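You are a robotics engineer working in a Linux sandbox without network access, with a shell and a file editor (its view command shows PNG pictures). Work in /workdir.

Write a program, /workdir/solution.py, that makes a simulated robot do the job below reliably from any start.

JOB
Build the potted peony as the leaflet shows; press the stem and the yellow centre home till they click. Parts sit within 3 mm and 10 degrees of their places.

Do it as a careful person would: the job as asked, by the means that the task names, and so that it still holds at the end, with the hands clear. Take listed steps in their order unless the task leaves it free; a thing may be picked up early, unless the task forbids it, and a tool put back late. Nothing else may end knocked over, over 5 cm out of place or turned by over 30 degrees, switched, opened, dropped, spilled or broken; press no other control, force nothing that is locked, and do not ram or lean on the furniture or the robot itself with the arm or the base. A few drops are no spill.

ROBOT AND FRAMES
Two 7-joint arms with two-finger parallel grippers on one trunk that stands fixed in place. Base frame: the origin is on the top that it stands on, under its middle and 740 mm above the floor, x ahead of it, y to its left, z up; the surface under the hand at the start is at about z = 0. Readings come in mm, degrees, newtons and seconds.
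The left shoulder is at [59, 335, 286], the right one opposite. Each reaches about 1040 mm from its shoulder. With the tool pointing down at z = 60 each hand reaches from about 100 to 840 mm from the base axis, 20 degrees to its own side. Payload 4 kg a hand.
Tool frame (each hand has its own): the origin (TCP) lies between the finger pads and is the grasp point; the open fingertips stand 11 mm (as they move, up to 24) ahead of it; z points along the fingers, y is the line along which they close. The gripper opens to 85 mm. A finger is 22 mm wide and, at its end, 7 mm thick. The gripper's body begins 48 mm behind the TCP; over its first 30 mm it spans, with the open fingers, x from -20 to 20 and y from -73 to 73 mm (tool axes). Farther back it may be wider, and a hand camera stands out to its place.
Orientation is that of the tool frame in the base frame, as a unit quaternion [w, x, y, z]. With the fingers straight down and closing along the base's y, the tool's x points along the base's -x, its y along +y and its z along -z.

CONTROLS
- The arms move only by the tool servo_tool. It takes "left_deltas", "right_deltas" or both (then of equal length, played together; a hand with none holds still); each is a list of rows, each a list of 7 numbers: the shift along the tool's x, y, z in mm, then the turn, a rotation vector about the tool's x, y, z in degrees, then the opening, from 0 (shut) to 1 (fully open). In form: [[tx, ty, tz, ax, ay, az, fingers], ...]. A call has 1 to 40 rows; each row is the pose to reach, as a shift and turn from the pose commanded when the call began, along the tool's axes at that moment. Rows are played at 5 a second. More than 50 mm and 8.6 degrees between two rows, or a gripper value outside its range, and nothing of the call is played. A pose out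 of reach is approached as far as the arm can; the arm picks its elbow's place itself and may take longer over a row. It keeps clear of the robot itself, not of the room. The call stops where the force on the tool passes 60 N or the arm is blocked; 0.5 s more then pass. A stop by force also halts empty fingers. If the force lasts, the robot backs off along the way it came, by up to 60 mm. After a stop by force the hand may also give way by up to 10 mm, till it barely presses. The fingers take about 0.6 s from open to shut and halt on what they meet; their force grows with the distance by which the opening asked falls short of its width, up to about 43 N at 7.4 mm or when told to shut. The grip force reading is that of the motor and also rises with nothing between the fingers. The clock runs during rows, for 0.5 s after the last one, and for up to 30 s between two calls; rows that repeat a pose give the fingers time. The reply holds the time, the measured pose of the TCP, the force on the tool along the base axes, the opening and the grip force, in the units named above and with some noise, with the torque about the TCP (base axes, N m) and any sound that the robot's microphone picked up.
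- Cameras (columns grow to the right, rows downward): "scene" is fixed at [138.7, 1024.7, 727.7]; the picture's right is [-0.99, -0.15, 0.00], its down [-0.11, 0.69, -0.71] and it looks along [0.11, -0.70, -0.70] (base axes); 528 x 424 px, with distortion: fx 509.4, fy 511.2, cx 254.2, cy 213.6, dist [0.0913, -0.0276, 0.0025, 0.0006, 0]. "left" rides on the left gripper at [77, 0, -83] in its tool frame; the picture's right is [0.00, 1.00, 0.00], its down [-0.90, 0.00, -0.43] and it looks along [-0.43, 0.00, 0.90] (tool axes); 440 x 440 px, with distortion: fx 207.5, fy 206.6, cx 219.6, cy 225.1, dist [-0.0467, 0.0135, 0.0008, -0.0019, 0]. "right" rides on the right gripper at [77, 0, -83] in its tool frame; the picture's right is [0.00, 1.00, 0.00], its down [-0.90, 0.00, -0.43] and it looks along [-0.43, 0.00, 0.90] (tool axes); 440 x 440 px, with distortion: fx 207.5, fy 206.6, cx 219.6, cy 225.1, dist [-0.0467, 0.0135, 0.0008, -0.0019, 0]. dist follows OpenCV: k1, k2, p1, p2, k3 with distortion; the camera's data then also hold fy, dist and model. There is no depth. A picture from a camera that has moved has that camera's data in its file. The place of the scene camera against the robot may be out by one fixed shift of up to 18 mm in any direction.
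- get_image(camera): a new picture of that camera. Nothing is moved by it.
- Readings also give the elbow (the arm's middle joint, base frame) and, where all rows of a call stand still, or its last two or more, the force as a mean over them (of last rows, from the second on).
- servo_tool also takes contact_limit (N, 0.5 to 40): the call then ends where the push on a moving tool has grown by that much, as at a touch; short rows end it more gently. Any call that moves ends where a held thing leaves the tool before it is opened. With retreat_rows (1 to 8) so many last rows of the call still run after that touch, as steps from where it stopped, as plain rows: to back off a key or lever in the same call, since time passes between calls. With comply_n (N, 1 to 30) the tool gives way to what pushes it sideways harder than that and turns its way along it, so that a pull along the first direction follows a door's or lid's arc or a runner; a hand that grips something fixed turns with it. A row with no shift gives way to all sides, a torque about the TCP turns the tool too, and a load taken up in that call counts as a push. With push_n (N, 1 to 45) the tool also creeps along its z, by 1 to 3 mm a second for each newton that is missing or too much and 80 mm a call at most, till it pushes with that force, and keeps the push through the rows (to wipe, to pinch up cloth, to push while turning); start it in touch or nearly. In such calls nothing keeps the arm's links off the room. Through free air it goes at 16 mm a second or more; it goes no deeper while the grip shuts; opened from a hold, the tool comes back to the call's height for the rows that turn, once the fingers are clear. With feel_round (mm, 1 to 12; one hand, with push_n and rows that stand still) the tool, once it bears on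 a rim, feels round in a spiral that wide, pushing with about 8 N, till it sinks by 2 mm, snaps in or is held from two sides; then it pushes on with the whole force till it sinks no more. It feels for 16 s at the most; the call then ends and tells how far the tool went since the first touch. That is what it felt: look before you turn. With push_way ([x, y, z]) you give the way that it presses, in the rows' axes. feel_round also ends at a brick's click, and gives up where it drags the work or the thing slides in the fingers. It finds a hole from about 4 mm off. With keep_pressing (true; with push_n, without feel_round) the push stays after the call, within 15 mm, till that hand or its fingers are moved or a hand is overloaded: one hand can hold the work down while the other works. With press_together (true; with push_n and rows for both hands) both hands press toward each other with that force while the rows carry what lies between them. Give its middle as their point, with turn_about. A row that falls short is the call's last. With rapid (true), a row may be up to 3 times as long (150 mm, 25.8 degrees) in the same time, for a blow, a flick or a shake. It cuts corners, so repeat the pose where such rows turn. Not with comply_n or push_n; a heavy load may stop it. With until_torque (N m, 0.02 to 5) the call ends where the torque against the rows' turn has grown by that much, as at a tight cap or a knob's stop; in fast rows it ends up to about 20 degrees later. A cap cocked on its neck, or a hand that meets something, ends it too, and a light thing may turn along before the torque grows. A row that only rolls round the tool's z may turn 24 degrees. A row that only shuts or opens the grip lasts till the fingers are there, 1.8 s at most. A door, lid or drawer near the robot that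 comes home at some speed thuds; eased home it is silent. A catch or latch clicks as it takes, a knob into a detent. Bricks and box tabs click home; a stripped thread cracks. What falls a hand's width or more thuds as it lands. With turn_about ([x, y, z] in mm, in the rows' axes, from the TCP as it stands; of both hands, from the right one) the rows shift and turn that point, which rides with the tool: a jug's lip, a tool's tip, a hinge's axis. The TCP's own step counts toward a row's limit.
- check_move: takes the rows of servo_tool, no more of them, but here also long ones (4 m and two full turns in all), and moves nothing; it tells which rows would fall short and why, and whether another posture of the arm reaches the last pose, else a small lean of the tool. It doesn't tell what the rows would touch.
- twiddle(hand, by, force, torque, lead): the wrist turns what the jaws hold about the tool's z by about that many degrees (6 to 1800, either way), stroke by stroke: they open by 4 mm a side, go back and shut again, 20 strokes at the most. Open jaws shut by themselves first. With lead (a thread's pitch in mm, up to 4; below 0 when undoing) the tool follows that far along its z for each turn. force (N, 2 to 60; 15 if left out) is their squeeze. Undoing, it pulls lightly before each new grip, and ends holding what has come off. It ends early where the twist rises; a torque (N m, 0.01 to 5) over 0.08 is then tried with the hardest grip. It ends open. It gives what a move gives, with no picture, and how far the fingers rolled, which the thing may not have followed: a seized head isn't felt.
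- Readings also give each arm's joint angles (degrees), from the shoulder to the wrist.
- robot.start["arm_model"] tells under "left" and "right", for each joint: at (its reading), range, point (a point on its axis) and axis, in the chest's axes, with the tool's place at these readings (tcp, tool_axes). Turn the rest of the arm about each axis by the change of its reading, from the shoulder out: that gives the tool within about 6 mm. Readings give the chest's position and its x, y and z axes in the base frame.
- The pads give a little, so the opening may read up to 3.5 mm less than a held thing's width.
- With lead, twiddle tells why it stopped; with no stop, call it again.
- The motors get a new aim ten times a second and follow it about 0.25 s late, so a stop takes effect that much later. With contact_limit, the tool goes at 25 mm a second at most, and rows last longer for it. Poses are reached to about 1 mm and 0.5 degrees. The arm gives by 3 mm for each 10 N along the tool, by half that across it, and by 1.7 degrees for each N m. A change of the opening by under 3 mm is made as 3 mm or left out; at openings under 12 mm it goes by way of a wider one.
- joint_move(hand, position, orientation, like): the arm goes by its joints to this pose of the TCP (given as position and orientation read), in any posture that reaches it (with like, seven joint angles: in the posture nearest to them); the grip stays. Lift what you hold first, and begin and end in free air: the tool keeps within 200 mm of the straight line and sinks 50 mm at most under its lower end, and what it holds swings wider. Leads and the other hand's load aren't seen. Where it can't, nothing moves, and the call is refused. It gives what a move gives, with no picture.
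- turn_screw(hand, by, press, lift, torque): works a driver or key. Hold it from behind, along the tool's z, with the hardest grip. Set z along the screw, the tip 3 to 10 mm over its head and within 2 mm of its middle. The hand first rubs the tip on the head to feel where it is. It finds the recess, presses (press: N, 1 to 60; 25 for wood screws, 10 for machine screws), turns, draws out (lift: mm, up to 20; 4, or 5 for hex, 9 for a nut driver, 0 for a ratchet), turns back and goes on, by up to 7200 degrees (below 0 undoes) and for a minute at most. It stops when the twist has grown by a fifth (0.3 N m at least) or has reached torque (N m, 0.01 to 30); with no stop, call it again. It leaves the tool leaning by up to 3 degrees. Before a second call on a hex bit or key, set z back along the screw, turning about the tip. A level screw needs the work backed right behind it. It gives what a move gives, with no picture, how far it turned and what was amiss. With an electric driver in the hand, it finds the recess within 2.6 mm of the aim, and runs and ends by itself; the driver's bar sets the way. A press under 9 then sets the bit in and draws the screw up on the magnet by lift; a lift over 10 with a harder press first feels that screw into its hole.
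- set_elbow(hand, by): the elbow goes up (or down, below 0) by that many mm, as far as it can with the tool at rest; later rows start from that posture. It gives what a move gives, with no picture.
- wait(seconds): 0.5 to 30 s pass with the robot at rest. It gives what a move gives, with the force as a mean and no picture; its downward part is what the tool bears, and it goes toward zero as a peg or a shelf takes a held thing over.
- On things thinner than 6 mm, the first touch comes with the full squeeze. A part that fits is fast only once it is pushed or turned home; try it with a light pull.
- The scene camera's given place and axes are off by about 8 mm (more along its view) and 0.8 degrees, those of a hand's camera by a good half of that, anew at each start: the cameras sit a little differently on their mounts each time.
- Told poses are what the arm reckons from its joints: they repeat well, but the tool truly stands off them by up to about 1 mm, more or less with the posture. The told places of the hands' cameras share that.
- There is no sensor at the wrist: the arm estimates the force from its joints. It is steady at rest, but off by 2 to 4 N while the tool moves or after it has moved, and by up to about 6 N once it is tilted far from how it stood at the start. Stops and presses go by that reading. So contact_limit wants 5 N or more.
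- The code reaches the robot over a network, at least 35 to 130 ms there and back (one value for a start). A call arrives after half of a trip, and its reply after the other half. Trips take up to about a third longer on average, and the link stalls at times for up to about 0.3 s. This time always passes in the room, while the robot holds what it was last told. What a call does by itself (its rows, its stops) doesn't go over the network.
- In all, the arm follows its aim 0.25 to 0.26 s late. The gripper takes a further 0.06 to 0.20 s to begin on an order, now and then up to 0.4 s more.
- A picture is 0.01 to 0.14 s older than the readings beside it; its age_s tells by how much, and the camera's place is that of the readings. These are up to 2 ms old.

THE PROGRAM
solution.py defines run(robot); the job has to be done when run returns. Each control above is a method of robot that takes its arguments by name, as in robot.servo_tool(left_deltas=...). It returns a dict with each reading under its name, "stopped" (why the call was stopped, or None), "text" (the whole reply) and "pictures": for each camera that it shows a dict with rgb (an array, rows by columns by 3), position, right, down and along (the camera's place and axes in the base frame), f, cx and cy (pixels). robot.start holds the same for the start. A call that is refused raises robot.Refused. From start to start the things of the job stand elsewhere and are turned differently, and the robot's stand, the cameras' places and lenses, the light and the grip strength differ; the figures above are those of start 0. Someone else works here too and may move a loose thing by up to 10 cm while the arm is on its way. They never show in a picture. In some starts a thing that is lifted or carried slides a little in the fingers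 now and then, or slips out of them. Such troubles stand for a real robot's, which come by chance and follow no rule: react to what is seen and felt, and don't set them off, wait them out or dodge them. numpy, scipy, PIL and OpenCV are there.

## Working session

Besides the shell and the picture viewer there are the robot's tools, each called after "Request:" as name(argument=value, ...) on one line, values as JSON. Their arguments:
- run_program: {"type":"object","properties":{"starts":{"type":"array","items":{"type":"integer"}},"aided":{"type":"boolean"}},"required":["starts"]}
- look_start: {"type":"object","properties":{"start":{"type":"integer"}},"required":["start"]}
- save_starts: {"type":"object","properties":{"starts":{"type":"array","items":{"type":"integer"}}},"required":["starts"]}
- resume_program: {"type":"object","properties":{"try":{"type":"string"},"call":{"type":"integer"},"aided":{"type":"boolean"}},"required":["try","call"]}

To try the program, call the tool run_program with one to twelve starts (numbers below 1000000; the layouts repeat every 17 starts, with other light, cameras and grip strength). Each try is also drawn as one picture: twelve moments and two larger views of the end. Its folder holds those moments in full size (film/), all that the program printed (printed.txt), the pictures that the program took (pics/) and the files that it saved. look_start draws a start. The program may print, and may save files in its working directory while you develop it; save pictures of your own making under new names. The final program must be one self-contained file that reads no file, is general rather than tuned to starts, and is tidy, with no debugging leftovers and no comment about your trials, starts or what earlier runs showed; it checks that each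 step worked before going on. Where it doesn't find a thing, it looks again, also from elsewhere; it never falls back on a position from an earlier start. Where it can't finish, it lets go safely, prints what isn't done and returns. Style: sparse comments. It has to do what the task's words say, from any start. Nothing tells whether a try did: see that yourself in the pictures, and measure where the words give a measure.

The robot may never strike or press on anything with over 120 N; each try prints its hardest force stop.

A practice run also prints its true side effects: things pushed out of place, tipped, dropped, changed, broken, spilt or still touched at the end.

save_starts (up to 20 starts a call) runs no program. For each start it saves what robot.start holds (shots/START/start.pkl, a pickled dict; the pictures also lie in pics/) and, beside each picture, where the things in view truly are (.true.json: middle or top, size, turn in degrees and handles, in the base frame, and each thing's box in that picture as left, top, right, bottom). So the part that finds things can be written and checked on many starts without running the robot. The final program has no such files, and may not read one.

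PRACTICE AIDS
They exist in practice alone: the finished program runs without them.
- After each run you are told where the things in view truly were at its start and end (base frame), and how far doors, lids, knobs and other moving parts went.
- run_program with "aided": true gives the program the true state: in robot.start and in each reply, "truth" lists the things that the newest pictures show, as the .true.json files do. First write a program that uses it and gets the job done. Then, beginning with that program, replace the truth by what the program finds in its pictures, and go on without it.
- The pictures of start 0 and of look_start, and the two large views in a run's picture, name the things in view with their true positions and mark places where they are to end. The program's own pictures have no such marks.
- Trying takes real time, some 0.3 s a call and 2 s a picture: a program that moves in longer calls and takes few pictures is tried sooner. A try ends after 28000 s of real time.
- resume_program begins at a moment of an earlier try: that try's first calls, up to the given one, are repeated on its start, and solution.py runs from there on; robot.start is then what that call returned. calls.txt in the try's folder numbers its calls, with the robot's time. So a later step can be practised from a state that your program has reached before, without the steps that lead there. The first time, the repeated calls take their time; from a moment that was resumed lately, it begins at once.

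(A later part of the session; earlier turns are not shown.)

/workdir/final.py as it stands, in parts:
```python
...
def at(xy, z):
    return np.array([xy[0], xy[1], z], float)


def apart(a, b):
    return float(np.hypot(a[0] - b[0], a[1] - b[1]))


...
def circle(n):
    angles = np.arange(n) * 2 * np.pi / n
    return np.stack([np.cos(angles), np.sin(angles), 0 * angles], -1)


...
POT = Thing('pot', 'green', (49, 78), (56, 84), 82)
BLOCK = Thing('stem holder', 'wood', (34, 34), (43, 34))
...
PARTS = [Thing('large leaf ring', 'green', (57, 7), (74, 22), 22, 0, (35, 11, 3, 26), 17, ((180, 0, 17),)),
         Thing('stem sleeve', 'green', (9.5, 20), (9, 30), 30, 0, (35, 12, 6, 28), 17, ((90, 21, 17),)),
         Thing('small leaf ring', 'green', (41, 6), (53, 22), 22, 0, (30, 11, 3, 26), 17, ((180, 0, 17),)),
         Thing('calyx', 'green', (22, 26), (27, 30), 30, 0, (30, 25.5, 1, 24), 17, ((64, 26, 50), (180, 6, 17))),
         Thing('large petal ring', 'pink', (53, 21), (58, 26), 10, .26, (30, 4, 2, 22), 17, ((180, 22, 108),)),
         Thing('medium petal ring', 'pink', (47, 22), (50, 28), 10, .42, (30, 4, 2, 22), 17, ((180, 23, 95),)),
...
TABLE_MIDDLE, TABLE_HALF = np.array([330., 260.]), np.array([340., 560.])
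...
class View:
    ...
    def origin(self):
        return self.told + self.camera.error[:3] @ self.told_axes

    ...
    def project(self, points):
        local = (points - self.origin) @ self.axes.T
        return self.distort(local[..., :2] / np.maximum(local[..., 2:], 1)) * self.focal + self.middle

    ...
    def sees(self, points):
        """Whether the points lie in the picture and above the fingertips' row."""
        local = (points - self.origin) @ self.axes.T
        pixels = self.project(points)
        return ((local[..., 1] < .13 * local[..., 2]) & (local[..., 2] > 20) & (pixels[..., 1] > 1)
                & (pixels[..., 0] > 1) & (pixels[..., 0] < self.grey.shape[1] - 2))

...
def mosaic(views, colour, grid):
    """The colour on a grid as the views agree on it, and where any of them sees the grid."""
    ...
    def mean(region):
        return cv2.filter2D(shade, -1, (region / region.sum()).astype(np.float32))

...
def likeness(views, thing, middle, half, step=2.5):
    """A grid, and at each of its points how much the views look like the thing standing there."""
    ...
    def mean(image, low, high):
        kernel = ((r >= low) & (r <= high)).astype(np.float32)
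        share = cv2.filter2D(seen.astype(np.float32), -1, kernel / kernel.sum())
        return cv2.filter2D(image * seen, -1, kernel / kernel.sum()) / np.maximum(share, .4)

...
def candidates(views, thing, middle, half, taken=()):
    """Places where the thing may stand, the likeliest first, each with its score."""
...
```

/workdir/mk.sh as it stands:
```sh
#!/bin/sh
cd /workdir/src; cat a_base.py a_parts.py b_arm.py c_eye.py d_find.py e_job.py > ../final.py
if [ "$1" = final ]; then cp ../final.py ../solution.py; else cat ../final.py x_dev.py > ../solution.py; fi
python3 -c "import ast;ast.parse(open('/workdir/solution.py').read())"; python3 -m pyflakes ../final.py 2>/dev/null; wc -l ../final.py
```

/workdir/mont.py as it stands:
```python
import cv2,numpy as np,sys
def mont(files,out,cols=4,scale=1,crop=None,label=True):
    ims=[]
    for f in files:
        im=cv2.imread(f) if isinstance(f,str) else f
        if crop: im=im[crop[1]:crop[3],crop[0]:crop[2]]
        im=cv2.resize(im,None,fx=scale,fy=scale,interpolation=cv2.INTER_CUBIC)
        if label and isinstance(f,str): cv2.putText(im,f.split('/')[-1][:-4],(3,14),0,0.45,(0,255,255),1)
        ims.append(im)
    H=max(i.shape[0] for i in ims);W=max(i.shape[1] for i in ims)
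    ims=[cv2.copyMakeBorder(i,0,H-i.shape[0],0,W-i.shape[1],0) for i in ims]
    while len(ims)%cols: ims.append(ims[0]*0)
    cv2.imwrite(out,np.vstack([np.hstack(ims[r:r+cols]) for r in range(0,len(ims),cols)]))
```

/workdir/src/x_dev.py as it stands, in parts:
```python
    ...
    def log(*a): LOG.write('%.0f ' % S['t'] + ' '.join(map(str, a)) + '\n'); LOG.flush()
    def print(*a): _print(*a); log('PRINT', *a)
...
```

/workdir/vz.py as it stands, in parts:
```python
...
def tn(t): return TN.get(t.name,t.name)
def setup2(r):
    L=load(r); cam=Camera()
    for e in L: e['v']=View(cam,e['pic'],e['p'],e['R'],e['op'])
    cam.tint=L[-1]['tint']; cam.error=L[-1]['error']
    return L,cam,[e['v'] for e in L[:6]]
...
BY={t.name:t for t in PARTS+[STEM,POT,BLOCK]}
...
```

```bash
cd /workdir && for s in 43 45; do cut -c1-170 runs/021_start$s/log.txt | grep -v 'pick$\|heading\|set_elbow\|joint_move\|  ->' | head -60; done; ./mk.sh
```

```text
48 prepared [-2.1  1.6 -8.   0.2 -0.5 -0.2] {'stem holder': [358.0, 395.0], 'pot': [396.0, 246.0], 'large petal': [465.0, 84.0], 'medium peta': [168.0, 90.0], 'calyx': [2
65   grip 0 18.1 [ 429.   27.   35. -286.   46.] [ 17.  53.  21. 111.  46.  41.  35.]
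67 picked large leaf ring [439.1 536.4] w 18.1 tilt 46 foot [16.8  0.  32.4] pic 15
76   feel False short -0.6 z 73.5 set_down
78   grip 28 28.0 [ 449.   32.   73. -284.  -60.] [-75.  69. -32.  77. -17.  78. 133.]
83   set down [450. 540.]
122   examine large leaf ring [438.7 546.5] (array([438.1, 545.7]), 16, 180) pic 24 [([439.0, 546.0, 11.0], 180)]
139   feel True short 3.4 z 41.5 grip_fallen
140   grip 0 17.2 [ 432.   28.   43. -288.   48.] [ -1.  51.  -5. 112.  66.  56.  19.]
141   gripped at 47 to -72 op 16.8
155   feel False short 0.4 z 59.7 set_down
156   grip 27 26.7 [ 321.   39.   60. -266.  -72.] [-99.  68. -22. 108. -34.  64. 159.]
162   set down [330. 510.]
175   examine large leaf ring [330. 510.] (array([313. , 536.9]), 11, 0) pic 27 [([314.0, 537.0, 11.0], 0)]
193   grip 0 16.8 [430. -65.  35. -75.  46.] [ 17.  56. -26. 109. -39.  38. -40.]
194 picked small leaf ring [230.1 -68.6] w 16.8 tilt 46 foot [16.8  0.  32.9] pic 30
214   feel False short 0.0 z 53.8 set_down
215   grip 27 26.7 [ 425.  -61.   54. -264.  -60.] [ 15.  62. -19.  98. -40.  61. 150.]
220   set down [240. -60.]
260   examine small leaf ring [250.  -34.3] (array([249.2, -35.4]), 9, 180) pic 39 [([229.0, -64.0, 11.0], 0)]
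270   feel True short 3.1 z 41.2 grip_fallen
271   grip 0 16.8 [409. -61.  43. -79.  47.] [ 28.  51.  -2. 110. -55.  55. -23.]
273   gripped at 47 to -72 op 16.8
285   feel False short 0.6 z 41.6 set_down
287   grip 27 26.5 [356. -36.  42. -75. -72.] [  80.   71.   18.   88.   27.   81. -154.]
292   set down [360. 150.]
311   examine small leaf ring [360. 150.] (array([329.6,  44.2]), -3, 0) pic 42 [([335.0, 44.0, 11.0], 0)]
311 PRINT The peony is built.
46 prepared [-5.7 -1.2 -5.2  0.2  0.1  0.3] {'stem holder': [300.0, 502.0], 'pot': [381.0, 360.0], 'yellow cent': [510.0, 250.0], 'calyx': [188.0, 539.0], 'large petal': 
65   grip 0 16.8 [ 447.   44.   35. -269.   46.] [-10.  56.  12.  95.  37.  58.  36.]
66 picked large leaf ring [376.5 646.3] w 16.8 tilt 46 foot [17.4  0.  32.8] pic 15
78   feel False short -0.4 z 73.3 set_down
79   grip 27 26.9 [ 414.   21.   73. -284.  -60.] [-54.  61.  -8.  85. -35.  81. 151.]
85   set down [450. 450.]
124   examine large leaf ring [460.2 494.4] (array([460.6, 494. ]), 0, 180) pic 24 [([460.0, 493.0, 11.0], 180)]
134   feel False short 1.8 z 39.9 grip_fallen
136   grip 0 16.3 [ 437.   23.   42. -113.   47.] [-40.  60.   9.  80. -38.  82. -23.]
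137   gripped at 47 to -72 op 16.3
155   feel False short 0.1 z 59.8 set_down
156   grip 26 26.9 [ 356.   64.   60. -285.  -72.] [-102.   68.   -8.   88.  -34.   86.  159.]
162   set down [240. 630.]
174   examine large leaf ring [240. 630.] (array([215.2, 642.8]), 0, 0) pic 27 [([215.0, 642.0, 11.0], 0)]
192   ?? ['left hand out of reach, approached as far as the arm can: row 1']
199   grip 0 16.8 [359. -54.  35. -51.  46.] [  -6.   54.  -29.  137.   78.  -23. -164.]
201   ?? ['left hand out of reach, approached as far as the arm can: row 1']
201 picked small leaf ring [265.8  26.4] w 16.8 tilt 46 foot [16.9  0.  33. ] pic 30
222   feel False short -0.6 z 53.2 set_down
223   grip 27 26.9 [ 382.   33.   54. -285.  -60.] [-78.  65. -25.  90. -21.  72. 144.]
228   set down [390. 510.]
269   examine small leaf ring [385.4 528.8] (array([385.8, 528.6]), 16, 180) pic 39 [([386.0, 531.0, 11.0], 180)]
282   feel True short 2.5 z 40.6 grip_fallen
284   grip 0 17.3 [ 392.   32.   42. -172.   47.] [-34.  65.   3.  66.  -6.  96.  -2.]
285   gripped at 47 to -72 op 17.3
301   feel True short 2.9 z 44.9 set_down
302   grip 27 27.2 [ 404.   21.   45. -264.  -72.] [-66.  69.  -9.  96. -48.  75. 162.]
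307   set down [450. 450.]
321   examine small leaf ring [450. 450.] (array([396.3, 528.4]), -12, 0) pic 42 [([396.0, 531.0, 11.0], 0)]
321 PRINT The peony is built.
1476 ../final.py
```

Request:
run_program(starts=[51,52,54,61,64,65,66,67], aided=true)

```text
start 51: the program ran to its end; ended at 519 s after 395 calls; force stops 0; side effects: none; picture: runs/022_start51/film.png
truly, at the start (base frame, mm): mossy clay pot middle [349.0, 380.0, 41.0], turned -93.0 degrees; large leaf ring middle [403.0, 634.0, 11.0], turned -87.0 degrees; green stem sleeve middle [224.0, 341.0, 15.0], turned 153.0 degrees; small leaf ring middle [197.0, 136.0, 11.0], turned 89.0 degrees; green calyx middle [161.0, 355.0, 15.0], turned 33.0 degrees; large petal ring middle [565.0, 92.0, 13.0], turned 142.0 degrees; medium petal ring middle [378.0, 214.0, 14.0], turned -3.0 degrees; small petal ring middle [90.0, 595.0, 14.0], turned -110.0 degrees; tiny petal ring middle [177.0, 454.0, 12.0], turned -169.0 degrees; flower stem middle [417.0, 503.0, 104.0], turned -103.0 degrees; yellow flower centre middle [250.0, 263.0, 13.0], turned 38.0 degrees; teal succulent middle [350.0, -97.0, 25.0], turned -16.0 degrees; red berry cluster middle [428.0, -97.0, 26.0], turned 58.0 degrees; teal succulent middle [272.0, -97.0, 25.0], turned -90.0 degrees; drilled board middle [350.0, -135.0, 9.0], turned -90.0 degrees; cream rose middle [350.0, -173.0, 26.0], turned 21.0 degrees
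truly, at the end (base frame, mm): mossy clay pot middle [349.0, 380.0, 41.0], turned -93.0 degrees; large leaf ring middle [349.0, 381.0, 105.0], turned 177.0 degrees; green stem sleeve middle [349.0, 381.0, 131.0], turned -36.0 degrees; small leaf ring middle [345.0, 382.0, 157.0], turned 161.0 degrees; green calyx middle [349.0, 381.0, 183.0], turned 60.0 degrees; large petal ring middle [349.0, 378.0, 211.0], turned -76.0 degrees; medium petal ring middle [349.0, 381.0, 222.0], turned 100.0 degrees; small petal ring middle [349.0, 380.0, 232.0], turned -178.0 degrees; tiny petal ring middle [348.0, 381.0, 240.0], turned 167.0 degrees; yellow flower centre middle [349.0, 380.0, 253.0], turned 153.0 degrees; drilled board middle [350.0, -645.0, 9.0], turned -90.0 degrees; drilled block middle [417.0, 503.0, 17.0], turned -103.0 degrees; peony leaflet middle [613.0, 424.0, 133.0], turned -91.0 degrees; wreath ring middle [385.0, -391.0, 13.0], turned -90.0 degrees
Again: stopped in row 7 (left hand): the held thing left the tool; the commanded pose is now the measured one
The peony is built.

start 52: the program ran to its end; ended at 611 s after 461 calls; force stops 0; side effects: none; picture: runs/022_start52/film.png
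truly, at the start (base frame, mm): mossy clay pot middle [342.0, 220.0, 41.0], turned -91.0 degrees; large leaf ring middle [486.0, 529.0, 11.0], turned 82.0 degrees; green stem sleeve middle [460.0, 226.0, 15.0], turned 14.0 degrees; small leaf ring middle [227.0, -122.0, 11.0], turned -103.0 degrees; green calyx middle [434.0, 394.0, 15.0], turned -175.0 degrees; large petal ring middle [395.0, -60.0, 13.0], turned 109.0 degrees; medium petal ring middle [223.0, 22.0, 14.0], turned 160.0 degrees; small petal ring middle [323.0, 466.0, 14.0], turned -84.0 degrees; tiny petal ring middle [95.0, 180.0, 12.0], turned 117.0 degrees; flower stem middle [309.0, 369.0, 104.0], turned -81.0 degrees; yellow flower centre middle [435.0, 295.0, 13.0], turned -74.0 degrees; peony leaflet middle [594.0, 220.0, 133.0], turned -90.0 degrees; drilled block middle [309.0, 369.0, 17.0], turned -81.0 degrees; red berry cluster middle [378.0, -247.0, 26.0], turned 58.0 degrees; teal succulent middle [300.0, -247.0, 25.0], turned -16.0 degrees; teal succulent middle [222.0, -247.0, 25.0], turned -90.0 degrees
truly, at the end (base frame, mm): mossy clay pot middle [342.0, 221.0, 41.0], turned -91.0 degrees; large leaf ring middle [341.0, 222.0, 105.0], turned -144.0 degrees; green stem sleeve middle [341.0, 222.0, 131.0], turned -38.0 degrees; small leaf ring middle [343.0, 218.0, 157.0], turned -63.0 degrees; large petal ring middle [340.0, 223.0, 211.0], turned 170.0 degrees; medium petal ring middle [342.0, 222.0, 222.0], turned -152.0 degrees; small petal ring middle [342.0, 221.0, 232.0], turned -66.0 degrees; tiny petal ring middle [341.0, 221.0, 240.0], turned -162.0 degrees; yellow flower centre middle [342.0, 221.0, 253.0], turned -116.0 degrees; wreath ring middle [335.0, -541.0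, 13.0], turned -90.0 degrees; peony leaflet middle [594.0, 220.0, 133.0], turned -90.0 degrees; drilled block middle [309.0, 369.0, 17.0], turned -81.0 degrees; drilled board middle [300.0, -795.0, 9.0], turned -90.0 degrees; pine cone middle [222.0, -323.0, 30.0], turned -53.0 degrees; cream rose middle [300.0, -323.0, 26.0], turned 21.0 degrees
Again: stopped in row 3 (left hand): the held thing left the tool; the commanded pose is now the measured one
Again: the tiny petal ring is not to be seen
The peony is built.

start 54: the program ran to its end; ended at 520 s after 409 calls; force stops 0; side effects: none; picture: runs/022_start54/film.png
truly, at the start (base frame, mm): mossy clay pot middle [330.0, 380.0, 41.0], turned -92.0 degrees; large leaf ring middle [421.0, 630.0, 11.0], turned -89.0 degrees; green stem sleeve middle [479.0, 343.0, 15.0], turned 44.0 degrees; small leaf ring middle [158.0, 90.0, 11.0], turned 114.0 degrees; green calyx middle [299.0, 621.0, 15.0], turned -33.0 degrees; large petal ring middle [504.0, 48.0, 13.0], turned -11.0 degrees; medium petal ring middle [377.0, 214.0, 14.0], turned 59.0 degrees; small petal ring middle [210.0, 463.0, 14.0], turned 102.0 degrees; tiny petal ring middle [209.0, 346.0, 12.0], turned 59.0 degrees; flower stem middle [382.0, 491.0, 104.0], turned -112.0 degrees; yellow flower centre middle [119.0, 272.0, 13.0], turned -15.0 degrees; drilled block middle [382.0, 491.0, 17.0], turned -112.0 degrees; peony leaflet middle [632.0, 409.0, 133.0], turned -90.0 degrees; teal succulent middle [350.0, -97.0, 25.0], turned -16.0 degrees; red berry cluster middle [428.0, -97.0, 26.0], turned 58.0 degrees; teal succulent middle [272.0, -97.0, 25.0], turned -90.0 degrees
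truly, at the end (base frame, mm): mossy clay pot middle [331.0, 383.0, 41.0], turned -92.0 degrees; large leaf ring middle [332.0, 383.0, 105.0], turned 53.0 degrees; green stem sleeve middle [332.0, 383.0, 131.0], turned -123.0 degrees; small leaf ring middle [328.0, 382.0, 157.0], turned -159.0 degrees; green calyx middle [332.0, 383.0, 183.0], turned -77.0 degrees; large petal ring middle [330.0, 382.0, 211.0], turned -127.0 degrees; medium petal ring middle [332.0, 383.0, 222.0], turned 114.0 degrees; small petal ring middle [332.0, 383.0, 232.0], turned 79.0 degrees; tiny petal ring middle [331.0, 382.0, 240.0], turned -120.0 degrees; yellow flower centre middle [331.0, 383.0, 253.0], turned 103.0 degrees; drilled block middle [382.0, 491.0, 17.0], turned -112.0 degrees; drilled board middle [350.0, -645.0, 9.0], turned -90.0 degrees; peony leaflet middle [632.0, 409.0, 133.0], turned -90.0 degrees; wreath ring middle [385.0, -391.0, 13.0], turned -90.0 degrees
Again: the large petal ring is not where it was
Again: the tiny petal ring is not where it was
The peony is built.

start 61: the program ran to its end; ended at 478 s after 362 calls; force stops 0; side effects: none; picture: runs/022_start61/film.png
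truly, at the start (base frame, mm): mossy clay pot middle [316.0, 320.0, 41.0], turned 83.0 degrees; large leaf ring middle [431.0, 636.0, 11.0], turned -103.0 degrees; green stem sleeve middle [183.0, 561.0, 15.0], turned 145.0 degrees; small leaf ring middle [191.0, 182.0, 11.0], turned -74.0 degrees; green calyx middle [264.0, 585.0, 15.0], turned -7.0 degrees; large petal ring middle [474.0, 57.0, 13.0], turned -91.0 degrees; medium petal ring middle [472.0, 287.0, 14.0], turned 69.0 degrees; small petal ring middle [173.0, 677.0, 14.0], turned 88.0 degrees; tiny petal ring middle [297.0, 442.0, 12.0], turned -164.0 degrees; flower stem middle [388.0, 494.0, 104.0], turned -76.0 degrees; yellow flower centre middle [209.0, 311.0, 13.0], turned -23.0 degrees; teal succulent middle [350.0, -97.0, 25.0], turned -16.0 degrees; red berry cluster middle [428.0, -97.0, 26.0], turned 58.0 degrees; drilled block middle [388.0, 494.0, 17.0], turned -76.0 degrees; teal succulent middle [272.0, -97.0, 25.0], turned -90.0 degrees; drilled board middle [350.0, -135.0, 9.0], turned -90.0 degrees
truly, at the end (base frame, mm): mossy clay pot middle [316.0, 320.0, 41.0], turned 83.0 degrees; large leaf ring middle [316.0, 320.0, 105.0], turned 142.0 degrees; green stem sleeve middle [316.0, 321.0, 131.0], turned 81.0 degrees; small leaf ring middle [320.0, 320.0, 157.0], turned -3.0 degrees; green calyx middle [316.0, 320.0, 183.0], turned -53.0 degrees; large petal ring middle [318.0, 320.0, 211.0], turned -9.0 degrees; medium petal ring middle [316.0, 320.0, 222.0], turned -134.0 degrees; small petal ring middle [316.0, 320.0, 232.0], turned 24.0 degrees; tiny petal ring middle [315.0, 320.0, 240.0], turned -160.0 degrees; yellow flower centre middle [316.0, 320.0, 253.0], turned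 157.0 degrees; drilled board middle [350.0, -645.0, 9.0], turned -90.0 degrees; drilled block middle [388.0, 494.0, 17.0], turned -76.0 degrees; peony leaflet middle [644.0, 370.0, 133.0], turned -90.0 degrees; wreath ring middle [385.0, -391.0, 13.0], turned -90.0 degrees
The peony is built.

start 64: the program ran to its end; ended at 462 s after 362 calls; force stops 0; side effects: none; picture: runs/022_start64/film.png
truly, at the start (base frame, mm): mossy clay pot middle [360.0, 351.0, 41.0], turned 106.0 degrees; large leaf ring middle [434.0, 638.0, 11.0], turned -78.0 degrees; green stem sleeve middle [217.0, 341.0, 15.0], turned -101.0 degrees; small leaf ring middle [117.0, 97.0, 11.0], turned 78.0 degrees; green calyx middle [471.0, 389.0, 15.0], turned 2.0 degrees; large petal ring middle [496.0, 53.0, 13.0], turned -127.0 degrees; medium petal ring middle [318.0, 201.0, 14.0], turned 156.0 degrees; small petal ring middle [153.0, 544.0, 14.0], turned -167.0 degrees; tiny petal ring middle [498.0, 296.0, 12.0], turned -92.0 degrees; flower stem middle [379.0, 491.0, 104.0], turned -106.0 degrees; yellow flower centre middle [278.0, 474.0, 13.0], turned -90.0 degrees; drilled block middle [379.0, 491.0, 17.0], turned -106.0 degrees; red berry cluster middle [428.0, -97.0, 26.0], turned 58.0 degrees; peony leaflet middle [645.0, 398.0, 133.0], turned -91.0 degrees; teal succulent middle [350.0, -97.0, 25.0], turned -16.0 degrees; teal succulent middle [272.0, -97.0, 25.0], turned -90.0 degrees
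truly, at the end (base frame, mm): mossy clay pot middle [359.0, 352.0, 41.0], turned 105.0 degrees; large leaf ring middle [359.0, 352.0, 105.0], turned 175.0 degrees; green stem sleeve middle [359.0, 352.0, 131.0], turned -117.0 degrees; small leaf ring middle [356.0, 353.0, 157.0], turned 170.0 degrees; green calyx middle [360.0, 352.0, 183.0], turned 11.0 degrees; large petal ring middle [359.0, 354.0, 211.0], turned 118.0 degrees; medium petal ring middle [359.0, 352.0, 222.0], turned -101.0 degrees; small petal ring middle [359.0, 352.0, 232.0], turned 140.0 degrees; tiny petal ring middle [359.0, 352.0, 240.0], turned 100.0 degrees; yellow flower centre middle [359.0, 352.0, 253.0], turned -136.0 degrees; drilled board middle [350.0, -645.0, 9.0], turned -90.0 degrees; drilled block middle [379.0, 491.0, 17.0], turned -106.0 degrees; peony leaflet middle [645.0, 398.0, 133.0], turned -91.0 degrees; wreath ring middle [385.0, -391.0, 13.0], turned -90.0 degrees
The peony is built.

start 65: the program ran to its end; ended at 413 s after 339 calls; force stops 0; side effects: none; picture: runs/022_start65/film.png
truly, at the start (base frame, mm): mossy clay pot middle [263.0, 217.0, 41.0], turned -75.0 degrees; large leaf ring middle [371.0, 498.0, 11.0], turned -17.0 degrees; green stem sleeve middle [196.0, 317.0, 15.0], turned 72.0 degrees; small leaf ring middle [417.0, 56.0, 11.0], turned 90.0 degrees; green calyx middle [64.0, 169.0, 15.0], turned -93.0 degrees; large petal ring middle [235.0, -69.0, 13.0], turned -156.0 degrees; medium petal ring middle [155.0, 74.0, 14.0], turned 87.0 degrees; small petal ring middle [143.0, 468.0, 14.0], turned -62.0 degrees; tiny petal ring middle [228.0, 566.0, 12.0], turned -7.0 degrees; flower stem middle [405.0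, 322.0, 104.0], turned -92.0 degrees; yellow flower centre middle [125.0, 252.0, 13.0], turned -27.0 degrees; peony leaflet middle [594.0, 220.0, 133.0], turned -90.0 degrees; drilled block middle [405.0, 322.0, 17.0], turned -92.0 degrees; red berry cluster middle [378.0, -247.0, 26.0], turned 58.0 degrees; teal succulent middle [300.0, -247.0, 25.0], turned -16.0 degrees
truly, at the end (base frame, mm): mossy clay pot middle [263.0, 218.0, 41.0], turned -75.0 degrees; large leaf ring middle [263.0, 219.0, 105.0], turned 76.0 degrees; small leaf ring middle [266.0, 221.0, 157.0], turned 53.0 degrees; large petal ring middle [262.0, 217.0, 211.0], turned -117.0 degrees; medium petal ring middle [263.0, 218.0, 222.0], turned 139.0 degrees; small petal ring middle [263.0, 219.0, 232.0], turned -46.0 degrees; tiny petal ring middle [263.0, 219.0, 240.0], turned 104.0 degrees; yellow flower centre middle [263.0, 218.0, 253.0], turned 120.0 degrees; wreath ring middle [335.0, -541.0, 13.0], turned -90.0 degrees; drilled block middle [403.0, 322.0, 17.0], turned -92.0 degrees; drilled board middle [300.0, -795.0, 9.0], turned -90.0 degrees; peony leaflet middle [594.0, 220.0, 133.0], turned -90.0 degrees; pine cone middle [222.0, -323.0, 30.0], turned -53.0 degrees; cream rose middle [300.0, -323.0, 26.0], turned 21.0 degrees
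The peony is built.

start 66: the program ran to its end; ended at 398 s after 329 calls; force stops 0; side effects: none; picture: runs/022_start66/film.png
truly, at the start (base frame, mm): mossy clay pot middle [263.0, 247.0, 41.0], turned 89.0 degrees; large leaf ring middle [439.0, 416.0, 11.0], turned 179.0 degrees; green stem sleeve middle [416.0, 307.0, 15.0], turned 7.0 degrees; small leaf ring middle [254.0, -3.0, 11.0], turned 21.0 degrees; green calyx middle [155.0, 358.0, 15.0], turned -13.0 degrees; large petal ring middle [380.0, -164.0, 13.0], turned 73.0 degrees; medium petal ring middle [443.0, -12.0, 14.0], turned 160.0 degrees; small petal ring middle [283.0, 380.0, 14.0], turned 67.0 degrees; tiny petal ring middle [127.0, 163.0, 12.0], turned 163.0 degrees; flower stem middle [427.0, 195.0, 104.0], turned -106.0 degrees; yellow flower centre middle [395.0, 116.0, 13.0], turned 67.0 degrees; drilled block middle [427.0, 195.0, 17.0], turned -106.0 degrees; peony leaflet middle [644.0, 170.0, 133.0], turned -90.0 degrees; teal succulent middle [350.0, -297.0, 25.0], turned -16.0 degrees; red berry cluster middle [428.0, -297.0, 26.0], turned 58.0 degrees; teal succulent middle [272.0, -297.0, 25.0], turned -90.0 degrees
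truly, at the end (base frame, mm): mossy clay pot middle [265.0, 246.0, 41.0], turned 89.0 degrees; large leaf ring middle [265.0, 246.0, 105.0], turned -178.0 degrees; green stem sleeve middle [265.0, 246.0, 131.0], turned -6.0 degrees; small leaf ring middle [266.0, 249.0, 157.0], turned 68.0 degrees; green calyx middle [265.0, 246.0, 183.0], turned -13.0 degrees; large petal ring middle [265.0, 248.0, 211.0], turned 109.0 degrees; medium petal ring middle [265.0, 246.0, 222.0], turned 140.0 degrees; small petal ring middle [265.0, 246.0, 232.0], turned 69.0 degrees; tiny petal ring middle [265.0, 245.0, 240.0], turned -81.0 degrees; yellow flower centre middle [265.0, 246.0, 253.0], turned -170.0 degrees; wreath ring middle [385.0, -591.0, 13.0], turned -90.0 degrees; drilled block middle [427.0, 195.0, 17.0], turned -106.0 degrees; pine cone middle [272.0, -373.0, 30.0], turned -53.0 degrees; cream rose middle [350.0, -373.0, 26.0], turned 21.0 degrees
The peony is built.

start 67: the program ran to its end; ended at 503 s after 382 calls; force stops 0; side effects: none; picture: runs/022_start67/film.png
truly, at the start (base frame, mm): mossy clay pot middle [404.0, 399.0, 41.0], turned 159.0 degrees; large leaf ring middle [380.0, 663.0, 11.0], turned -108.0 degrees; green stem sleeve middle [367.0, 521.0, 15.0], turned -164.0 degrees; small leaf ring middle [150.0, 197.0, 11.0], turned 12.0 degrees; green calyx middle [45.0, 563.0, 15.0], turned -26.0 degrees; large petal ring middle [423.0, 241.0, 13.0], turned -179.0 degrees; medium petal ring middle [196.0, 335.0, 14.0], turned -14.0 degrees; small petal ring middle [134.0, 704.0, 14.0], turned 131.0 degrees; tiny petal ring middle [240.0, 631.0, 12.0], turned -176.0 degrees; flower stem middle [216.0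, 477.0, 104.0], turned -71.0 degrees; yellow flower centre middle [289.0, 451.0, 13.0], turned -62.0 degrees; red berry cluster middle [378.0, -47.0, 26.0], turned 58.0 degrees; teal succulent middle [300.0, -47.0, 25.0], turned -16.0 degrees; teal succulent middle [378.0, -123.0, 25.0], turned 95.0 degrees; cream rose middle [300.0, -123.0, 26.0], turned 21.0 degrees; teal succulent middle [222.0, -47.0, 25.0], turned -90.0 degrees
truly, at the end (base frame, mm): mossy clay pot middle [404.0, 398.0, 41.0], turned 159.0 degrees; large leaf ring middle [404.0, 398.0, 105.0], turned -176.0 degrees; green stem sleeve middle [404.0, 398.0, 131.0], turned -176.0 degrees; small leaf ring middle [403.0, 402.0, 157.0], turned 100.0 degrees; large petal ring middle [405.0, 398.0, 211.0], turned 9.0 degrees; medium petal ring middle [404.0, 398.0, 222.0], turned 92.0 degrees; small petal ring middle [404.0, 399.0, 232.0], turned 67.0 degrees; tiny petal ring middle [403.0, 399.0, 240.0], turned 143.0 degrees; yellow flower centre middle [404.0, 398.0, 253.0], turned -118.0 degrees; peony leaflet middle [598.0, 403.0, 133.0], turned -90.0 degrees; drilled board middle [300.0, -595.0, 9.0], turned -90.0 degrees; drilled block middle [216.0, 477.0, 17.0], turned -71.0 degrees; square post middle [264.0, -832.0, 11.0], turned -90.0 degrees
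Again: the medium petal ring is not where it was
The peony is built.
```

```bash
cd /workdir && for s in 51 52; do cut -c1-170 runs/022_start$s/log.txt | grep -v 'heading\|set_elbow\|  ->' | grep -A16 -B5 'left the tool' | head -50; echo; done; grep -c set_elbow runs/022*/log.txt; grep '??' runs/022*/log.txt | cut -c1-200; grep 'feel True' runs/022_start54/log.txt runs/022_start66/log.txt| cut -c1-120
```

```text
342   feel True short 2.9 z 239.6 thread
346   threaded True
352   joint_move [-87.1  15.4   0.  133.4 -13.9  37.2 -45.6] [117.6 574.5 117.7]
362   feel True short 2.0 z 31.6 pick
365 picked small petal ring [ 89.8 594.3] w 16.7 tilt 30 foot [12.6  0.  29.5] pic 55
367   !! [185.4, 552.5, 167.3] 0.0 stopped in row 7 (left hand): the held thing left the tool; the commanded pose is now the measured one []
367 PRINT Again: stopped in row 7 (left hand): the held thing left the tool; the commanded pose is now the measured one
403   examine small petal ring [176.1 542.9] (array([176.7, 543.1]), 6, 2) pic 64 [([177.0, 544.0, 14.0], 0)]
411   feel True short 2.0 z 31.6 pick
414 picked small petal ring [176.7 543.1] w 17.7 tilt 30 foot [12.7  0.  29.5] pic 67
419   follow 0.50 [0. 0. 0. 0. 0.]
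419   stem [348.3 379.7] pic 69
422   follow 0.33 [0. 0. 0. 0. 0.]
429   feel True short 2.6 z 249.5 thread
433   threaded True
444   feel False short 0.6 z 27.8 pick
447 picked tiny petal ring [177.4 453.3] w 52.4 tilt 30 foot [11.7  0.  25.7] pic 73
452   follow 0.58 [0. 0. 0. 0. 0.]
452   stem [348.2 380. ] pic 75
455   follow 0.45 [0. 0. 0. 0. 0.]
460   feel False short -0.5 z 263.6 thread
463   threaded False
464   mounted True

243   stem [341.3 221.8] pic 39
246   follow 0.53 [0. 0. 0. 0. 0.]
255   feel True short 3.2 z 182.9 thread
259   threaded True
270   feel False short 1.9 z 52.8 pick
274   !! [432.7, 397.1, 86.4] 0.0 stopped in row 3 (left hand): the held thing left the tool; the commanded pose is now the measured one []
274 PRINT Again: stopped in row 3 (left hand): the held thing left the tool; the commanded pose is now the measured one
306   examine calyx [432.7 390.8] (array([443.3, 445.4]), -9, 1) pic 52 [([444.0, 444.0, 15.0], 0)]
316   feel False short 1.6 z 52.5 pick
319 picked calyx [442.9 444.9] w 17.5 tilt 30 foot [23.4  0.  47.2] pic 55
326   follow 0.52 [-0.5 -0.4  0.7 -0.  -0.2]
326   stem [341.2 222. ] pic 57
328   follow 0.48 [-0.6 -0.4  0.7 -0.  -0.2]
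335   feel True short 2.6 z 220.5 thread
340   threaded True
345   joint_move [ 48.2  40.9   0.   84.8  -6.7  63.  -30.5] [359.5 -53.4 116.3]
355   feel True short 1.7 z 31.3 pick
358 picked large petal ring [394.4 -62. ] w 17.5 tilt 30 foot [11.7  0.  29.5] pic 61
364   follow 0.44 [0. 0. 0. 0. 0.]
364   stem [341.3 222. ] pic 63
367   follow 0.45 [0. 0. 0. 0. 0.]
374   feel True short 3.2 z 229.6 thread
378   threaded True

runs/022_start51/log.txt:3
runs/022_start52/log.txt:1
runs/022_start54/log.txt:2
runs/022_start61/log.txt:8
runs/022_start64/log.txt:10
runs/022_start65/log.txt:0
runs/022_start66/log.txt:0
runs/022_start67/log.txt:5
runs/022_start61/log.txt:100   ?? ['left hand out of reach, approached as far as the arm can: row 1']
runs/022_start61/log.txt:104   ?? ['left hand out of reach, approached as far as the arm can: row 1']
runs/022_start61/log.txt:109   ?? ['left hand out of reach, approached as far as the arm can: row 1']
runs/022_start61/log.txt:110   ?? ['left hand out of reach, approached as far as the arm can: row 1']
runs/022_start61/log.txt:112   ?? ['left hand out of reach, approached as far as the arm can: row 1']
runs/022_start61/log.txt:118   ?? ['left hand out of reach, approached as far as the arm can: row 1']
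runs/022_start61/log.txt:126   ?? ['left hand out of reach, approached as far as the arm can: row 1']
runs/022_start64/log.txt:97   ?? ['left hand out of reach, approached as far as the arm can: row 1']
runs/022_start64/log.txt:99   ?? ['left hand out of reach, approached as far as the arm can: row 1']
runs/022_start64/log.txt:101   ?? ['left hand out of reach, approached as far as the arm can: row 1']
runs/022_start64/log.txt:103   ?? ['left hand out of reach, approached as far as the arm can: row 1']
runs/022_start64/log.txt:105   ?? ['left hand out of reach, approached as far as the arm can: row 1']
runs/022_start64/log.txt:111   ?? ['left hand out of reach, approached as far as the arm can: row 1']
runs/022_start64/log.txt:119   ?? ['left hand out of reach, approached as far as the arm can: row 1']
runs/022_start54/log.txt:82   feel True short 13.3 z 224.3 plant
runs/022_start54/log.txt:128   feel True short 18.2 z 145.1 thread
runs/022_start54/log.txt:130   feel True short 2.8 z 129.7 thread
runs/022_start54/log.txt:176   feel True short 3.1 z 152.6 thread
runs/022_start54/log.txt:213   feel True short 3.2 z 183.1 thread
runs/022_start54/log.txt:251   feel True short 3.3 z 220.7 thread
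runs/022_start54/log.txt:318   feel True short 1.5 z 31.1 pick
runs/022_start54/log.txt:345   feel True short 3.0 z 229.1 thread
runs/022_start54/log.txt:380   feel True short 2.8 z 239.1 thread
runs/022_start54/log.txt:397   feel True short 2.3 z 31.9 pick
runs/022_start54/log.txt:413   feel True short 3.0 z 249.8 thread
runs/022_start54/log.txt:505   feel True short 5.9 z 274.8 thread
runs/022_start54/log.txt:516   feel True short 5.2 z 291.0 press_centre
runs/022_start66/log.txt:77   feel True short 12.7 z 223.7 plant
runs/022_start66/log.txt:114   feel True short 3.2 z 130.5 thread
runs/022_start66/log.txt:148   feel True short 3.1 z 152.9 thread
runs/022_start66/log.txt:183   feel True short 3.2 z 182.2 thread
runs/022_start66/log.txt:198   feel True short 1.0 z 51.9 pick
runs/022_start66/log.txt:215   feel True short 5.1 z 221.0 thread
runs/022_start66/log.txt:233   feel True short 1.1 z 30.7 pick
runs/022_start66/log.txt:251   feel True short 3.4 z 229.1 thread
runs/022_start66/log.txt:270   feel True short 1.7 z 31.3 pick
runs/022_start66/log.txt:288   feel True short 3.1 z 239.4 thread
runs/022_start66/log.txt:302   feel True short 1.6 z 31.2 pick
runs/022_start66/log.txt:318   feel True short 2.9 z 249.2 thread
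runs/022_start66/log.txt:393   feel True short 4.6 z 275.5 thread
```

```bash
cd /workdir && cut -c1-170 runs/022_start52/log.txt | grep -A14 -B8 'not to be seen'; echo; cut -c1-190 runs/022_start61/log.txt | awk '$1>=80 && $1<=140'; echo;  cut -c1-190 runs/022_start54/log.txt | awk '$1>=80 && $1<=135'; cut -c1-190 runs/022_start54/log.txt | tail -22
```

```text
423   feel True short 1.5 z 31.1 pick
426 picked small petal ring [322.3 466.2] w 16.8 tilt 30 foot [12.6  0.  28.8] pic 73
426   heading rel -112 room 26 clear 106
431   follow 0.32 [0. 0. 0. 0. 0.]
431   stem [341.2 222.2] pic 75
434   follow 0.23 [0. 0. 0. 0. 0.]
438   feel True short 2.6 z 248.8 thread
441   threaded True
470 PRINT Again: the tiny petal ring is not to be seen
473   joint_move [-49.6  11.6   0.   82.2  -0.   86.2  -0. ] [318.4 633.3 367.8]
473    -> [-48.3, 11.6, 1.9, 82.2, -0.3, 86.2, 0.4]
525   set_elbow 63 [-39. -31. -86. 140. -31.  56.  54.] -> [ -62.   -9. -127.  140.   -8.   44.   18.] rise 58 shift 0.4 dt 2.4
532   examine tiny petal ring [ 94.1 181. ] (array([ 95.4, 180.3]), -1, 0) pic 103 [([95.0, 180.0, 12.0], 0)]
532   heading rel -136 room 21 clear -2
532   heading rel -128 room 48 clear -2
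536   joint_move [ 73.4  -8.5   0.  141.8  -7.2  54.6 -34.9] [ 65.9 200.3 181.3]
536    -> [73.5, -8.5, 0.9, 141.8, -7.1, 54.6, -34.4]
550   feel False short 0.5 z 27.7 pick
554 picked tiny petal ring [ 95.1 179.6] w 53.5 tilt 30 foot [11.2  0.  25.6] pic 106
554   heading rel -112 room 27 clear 106
561   follow 0.49 [0. 0. 0. 0. 0.]
561   stem [341.2 222.2] pic 108
564   follow 0.39 [0. 0. 0. 0. 0.]

82   feel True short 13.4 z 224.4 plant
86   !! [316.9, 320.2, 223.0] 7.9  ['heard: snap']
86   press True 223.0 [-2.4 -2.4 21.4]
89   heading rel -40 room 50 clear 30
98   set_elbow 47 [-89.  49. -43. 123. -47.  -1. -71.] -> [-89.  49. -43. 123. -47.  -1. -72.] rise 0 shift 1.6 dt 2.1
100   ?? ['left hand out of reach, approached as far as the arm can: row 1']
100   set_elbow 47 [-89.  49. -44. 123. -46.  -2. -71.] -> [-88.  49. -43. 123. -43.  -1. -75.] rise 1 shift 0.2 dt 3.1
104   ?? ['left hand out of reach, approached as far as the arm can: row 1']
104   set_elbow 47 [-89.  49. -43. 122. -43.  -1. -75.] -> [-89.  49. -43. 122. -43.  -1. -75.] rise 0 shift 0.1 dt 4.3
109   ?? ['left hand out of reach, approached as far as the arm can: row 1']
110   set_elbow 47 [-89.  49. -43. 122. -43.  -1. -75.] -> [-89.  49. -43. 122. -43.  -1. -75.] rise 0 shift 0.1 dt 0.9
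110   ?? ['left hand out of reach, approached as far as the arm can: row 1']
111   set_elbow 44 [-88.  48. -42. 122. -43.   0. -76.] -> [-88.  48. -42. 122. -43.   0. -76.] rise 0 shift 0.1 dt 0.9
112   ?? ['left hand out of reach, approached as far as the arm can: row 1']
114   set_elbow 58 [-90.  54. -45. 123. -41.  -5. -74.] -> [ -85.   50.  -37.  123.   41.   -5. -158.] rise 20 shift 0.4 dt 4.1
118   ?? ['left hand out of reach, approached as far as the arm can: row 1']
118   feel False short -0.2 z 35.9 pick
121   set_elbow 46 [ -89.   47.  -44.  122.   39.    1. -158.] -> [ -89.   47.  -44.  122.   35.    1. -154.] rise -0 shift 0.4 dt 5.3
126   ?? ['left hand out of reach, approached as far as the arm can: row 1']
126 picked large leaf ring [431.7 637.3] w 17.5 tilt 35 foot [15.1  0.  33.3] pic 19
126   heading rel -112 room 22 clear 106
129   set_elbow 155 [-103.   56.  -89.  116.   27.   54. -118.] -> [-72.  22. -24. 117. -30.  57. -55.] rise 150 shift 0.2 dt 3.5
137   follow 0.51 [0. 0. 0. 0. 0.]
137   stem [316.  320.6] pic 21

82   feel True short 13.3 z 224.3 plant
87   !! [331.3, 380.6, 223.0] 8.0  ['heard: snap']
87   press True 223.0 [-2.7 -0.5 23.1]
89   heading rel -280 room 67 clear 37
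104   feel False short -0.2 z 35.9 pick
107 picked large leaf ring [421.  630.1] w 16.7 tilt 35 foot [14.3  0.  33.8] pic 19
107   heading rel -112 room 22 clear 105
115   follow 0.32 [-0.  0.  0.  0. -0.]
115   stem [330.5 381.6] pic 21
118   follow 0.40 [-0.  0.  0.  0. -0.]
128   feel True short 18.2 z 145.1 thread
130   feel True short 2.8 z 129.7 thread
134   threaded True
134   heading rel -288 room 74 clear 20
134   heading rel -280 room 61 clear 16
456   stem [332.1 383.6] pic 74
460   follow 0.53 [ 0.   0.1 -0.  -0.  -0. ]
464   feel False short 0.2 z 263.2 thread
468   threaded False
469   mounted True
469   heading rel -176 room 1 clear 27
469   heading rel -160 room 33 clear 31
486   feel False short -0.7 z 33.9 pick
487   grip 0 23.2 [  98.  -42.   34. -170.   45.] [ 25.  49. -12. 131.   7.  46. -13.]
489 picked yellow centre [121.4 272.1] w 23.2 tilt 45 foot [14.3  0.  33.6] pic 79
489   heading rel -104 room 20 clear 123
497   follow 0.41 [0. 0. 0. 0. 0.]
497   stem [331.7 383.9] pic 81
500   follow 0.41 [0. 0. 0. 0. 0.]
505   feel True short 5.9 z 274.8 thread
508   threaded True
510   mounted True
510   heading rel -112 room 47 clear 133
516   feel True short 5.2 z 291.0 press_centre
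518   !! [332.1, 383.9, 289.9] 0.0  ['heard: snap']
518   press True 289.9 [ 1.4  0.5 11. ]
519 PRINT The peony is built.
```

```bash
cd /workdir && cat > w16.py <<'E'
from vz import *
from mont import mont
import sys
L,cam,S=setup2(sys.argv[1]); th=BY[sys.argv[2]]; P=np.array(eval(sys.argv[3]),float)
V=[e['v'] for e in L[:12]]; ims=[]
print([e['tag'] for e in L[:14]])
for v in V:
    px=v.project(at(P,15)); s=v.sees(at(P,15)[None])[0]; print(px.round(),s,v.origin.round())
    if s:
        im=v.rgb[...,::-1].astype(np.uint8).copy(); cv2.circle(im,tuple(px.astype(int)),25,(255,0,0)); ims.append(im[:300])
mont(ims,'v/a.png',cols=3,label=False)
for W in (V[:6],V[6:],V):
    g,sc=likeness(W,th,P,30); print(sc.max(),g.reshape(-1,3)[sc.argmax()],candidates(W,th,P,30))
E
python3 w16.py 022_start52 'tiny petal ring' '(95,180)'
```

```text
['survey/prepare', 'survey/prepare', 'survey/prepare', 'survey/prepare', 'survey/prepare', 'survey/prepare', 'survey/prepare', 'survey/prepare', 'survey/prepare', 'survey/prepare', 'survey/prepare', 'survey/prepare', 'look_from/look_at', 'look_from/look_at']
[124. 325.] False [362. 693. 423.]
[123. 283.] False [363. 513. 423.]
[129. 241.] True [364. 334. 423.]
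[112. 208.] True [365. 154. 423.]
[ 66. 198.] True [366. -27. 423.]
[101. 213.] True [262. -68. 423.]
[ 96. 277.] False [473. -59. 410.]
[138. 221.] True [290.  32. 412.]
[122. 270.] False [480. 202. 414.]
[208. 288.] False [299. 484. 412.]
[101. 310.] False [479. 564. 411.]
[ 53. 286.] False [278. 703. 412.]
0.42365003 [100.  177.5  20. ] [(0.15328097343444824, array([ 94.15, 180.06]))]
0.703086 [100.  177.5  20. ] [(0.48548996448516846, array([ 93.97, 180.83]))]
0.5042032 [100.  177.5  20. ] [(0.28660714626312256, array([ 93.97, 180.83]))]
```

View /workdir/v/a.png

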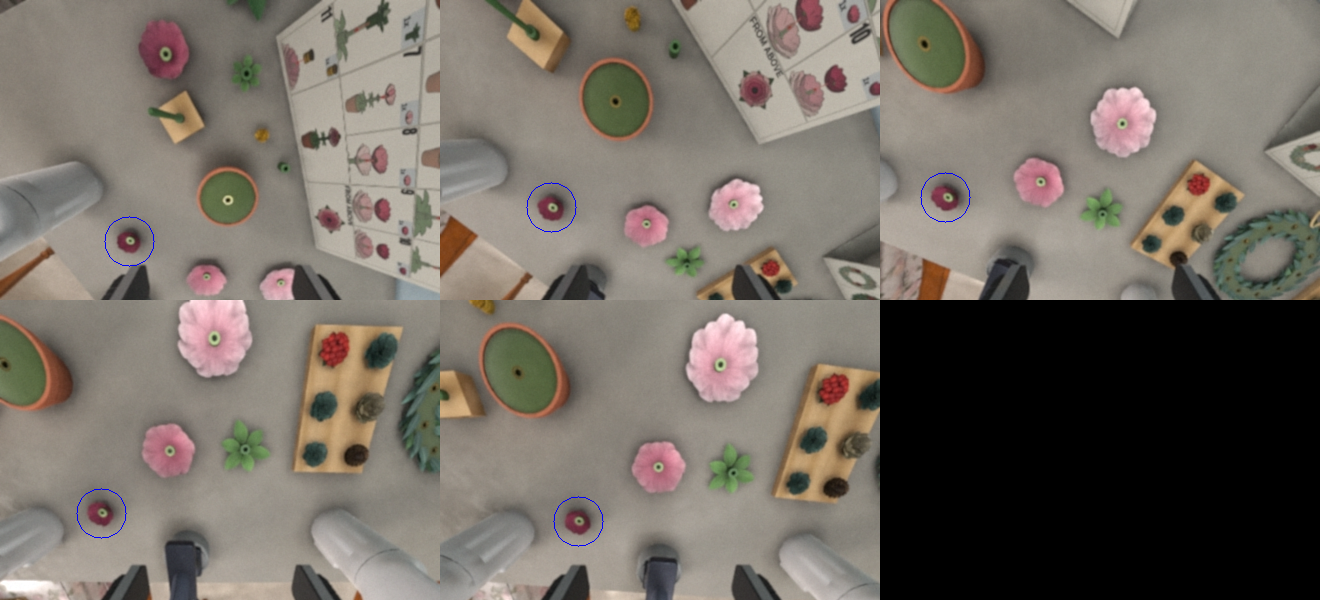

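```bash
cd /workdir && cat ld.py; ls runs | wc -l; cat > w17.py <<'E'
from vz import *
import glob,sys,os
runs=sorted(os.path.basename(os.path.dirname(f)) for pat in sys.argv[1:] for f in glob.glob(f'runs/{pat}*/log.pkl'))
seen=set()
for r in runs[::-1]:
    n=r.split('start')[1]
    if n in seen: continue
    seen.add(n)
    L,cam,S=setup2(r); T={}
    if not L[0]['truth']: continue
    for e in L[:12]:
        for t in e['truth'] or []: T.setdefault(t['name'],t)
    out=[]
    for th in PARTS:
        P=np.array(T[tn(th)]['centre'][:2],float)
        taken=[[*T[tn(o)]['centre'][:2],.8*o.size[0]] for o in PARTS+[POT,BLOCK] if o is not th]
        C=candidates(S,th,TABLE_MIDDLE,TABLE_HALF,taken)
        good=max([v for v,p in C if apart(p,P)<14],default=0); bad=max([v for v,p in C if apart(p,P)>=14],default=0)
        red=''
        if th.redness:
            g=at(P,th.rim[1])+np.arange(14,21.1)[:,None,None]*circle(24); red='r%.2f'%mosaic(S,'redness',g)[0].mean()
        out.append('%.2f/%s%s'%(good,'%.2f'%bad if bad>0 else '    ',red))
    print('%3s'%n,' '.join(out).replace('0.','.'),flush=True)
E
python3 w17.py 022 014 013 012
```

```text
import pickle,numpy as np,cv2,glob
np.set_printoptions(precision=2,suppress=True,linewidth=200)
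def load(run):
    return pickle.load(open(f'/workdir/runs/{run}/log.pkl','rb'))
def bgr(e): return np.ascontiguousarray(e['pic']['rgb'][:,:,::-1])
def lab(im,t):
    im=im.copy(); cv2.putText(im,t,(3,14),0,0.45,(0,255,255),1); return im
RUNS=[r.split('/')[-1] for r in sorted(glob.glob('/workdir/runs/01[01]*'))+['/workdir/runs/009_start3']]
def proj(pic,P):
    P=np.atleast_2d(P).astype(float)-pic['position']; M=np.array([pic['right'],pic['down'],pic['along']],float)
    K=np.array([[pic['f'],0,pic['cx']],[0,pic['fy'],pic['cy']],[0,0,1]])
    return cv2.projectPoints((P@M.T).reshape(-1,1,3),np.zeros(3),np.zeros(3),K,np.array(pic['dist'],float))[0].reshape(-1,2)
67
 67 .86/     .71/.06 .78/.22 .89/.39 .95/    r.25 .72/    r.38 .85/    r.55 .80/    r.71 .61/    
 66 .87/     .87/.03 .84/     .94/     .99/    r.22 .90/    r.41 .85/    r.59 .55/    r.62 .68/    
 65 .86/     .85/.32 .85/     .93/     .96/    r.25 .91/    r.40 .80/    r.55 .88/    r.74 .93/    
 64 .87/     .90/.22 .87/     .95/.32 .90/    r.25 .88/    r.43 .84/    r.57 .90/    r.71 .63/    
 61 .85/     .87/.29 .86/     .88/.37 .86/    r.22 .83/    r.41 .70/    r.61 .82/    r.76 .75/    
 54 .91/     .90/.10 .88/     .90/.38 .93/.09r.24 .89/    r.43 .83/    r.58 .86/    r.76 .91/    
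 52 .87/     .92/.06 .86/     .92/     .89/    r.26 .72/    r.43 .79/    r.62 .15/    r.59 .63/    
 51 .86/     .90/.28 .84/     .95/.31 .96/    r.21 .90/    r.41 .87/    r.54 .78/    r.68 .74/    
 50 .87/     .64/.06 .86/.34 .94/.45 .92/    r.25 .86/    r.38 .88/    r.55 .95/    r.74 .70/    
 48 .85/     .83/.04 .88/     .56/     .91/    r.24 .63/    r.38 .65/    r.53 .74/    r.70 .74/    
 46 .86/     .77/.16 .85/     .88/     .97/    r.25 .83/    r.38 .83/    r.54 .78/    r.69 .76/    
 45 .88/     .84/.43 .83/     .94/.48 .87/    r.20 .79/    r.42 .78/    r.55 .87/    r.74 .87/    
 43 .87/     .85/.31 .85/     .89/     .99/    r.24 .88/    r.40 .84/    r.58 .87/    r.76 .75/    
 42 .87/     .89/.42 .83/.35 .88/.36 .99/    r.23 .90/    r.41 .88/    r.57 .89/    r.75 .86/    
 41 .86/     .94/.40 .88/     .86/     .89/    r.26 .89/    r.43 .83/    r.58 .87/    r.75 .89/    
 36 .84/     .85/.28 .85/.31 .91/.36 .89/    r.25 .90/    r.44 .83/    r.57 .77/    r.69 .93/    
 35 .88/     .90/.09 .84/     .94/     .93/    r.26 .87/    r.45 .86/    r.60 .52/    r.61 .79/    
 39 .88/     .91/.10 .86/     .88/     .97/    r.26 .88/    r.39 .82/    r.57 .80/    r.70 .77/    
 38 .87/     .85/.33 .84/.30 .91/.33 .97/    r.22 .91/    r.43 .91/    r.63 .85/    r.71 .71/    
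 37 .80/     .93/.11 .79/     .89/.43 .70/    r.07 .78/    r.41 .69/    r.59 .80/    r.75 .89/    
 17 .88/     .89/.36 .83/.33 .96/.32 .98/    r.21 .90/    r.40 .82/    r.56 .74/    r.69 .67/    
 30 .87/     .88/.31 .81/.32 .97/.32 .92/    r.24 .90/    r.41 .84/    r.57 .93/    r.74 .74/    
 27 .88/     .85/.42 .84/.34 .91/.30 .99/    r.22 .92/    r.41 .91/    r.58 .90/    r.75 .88/    
 24 .87/     .92/.31 .84/     .91/     .98/    r.24 .91/    r.42 .85/    r.58 .88/    r.75 .91/    
```

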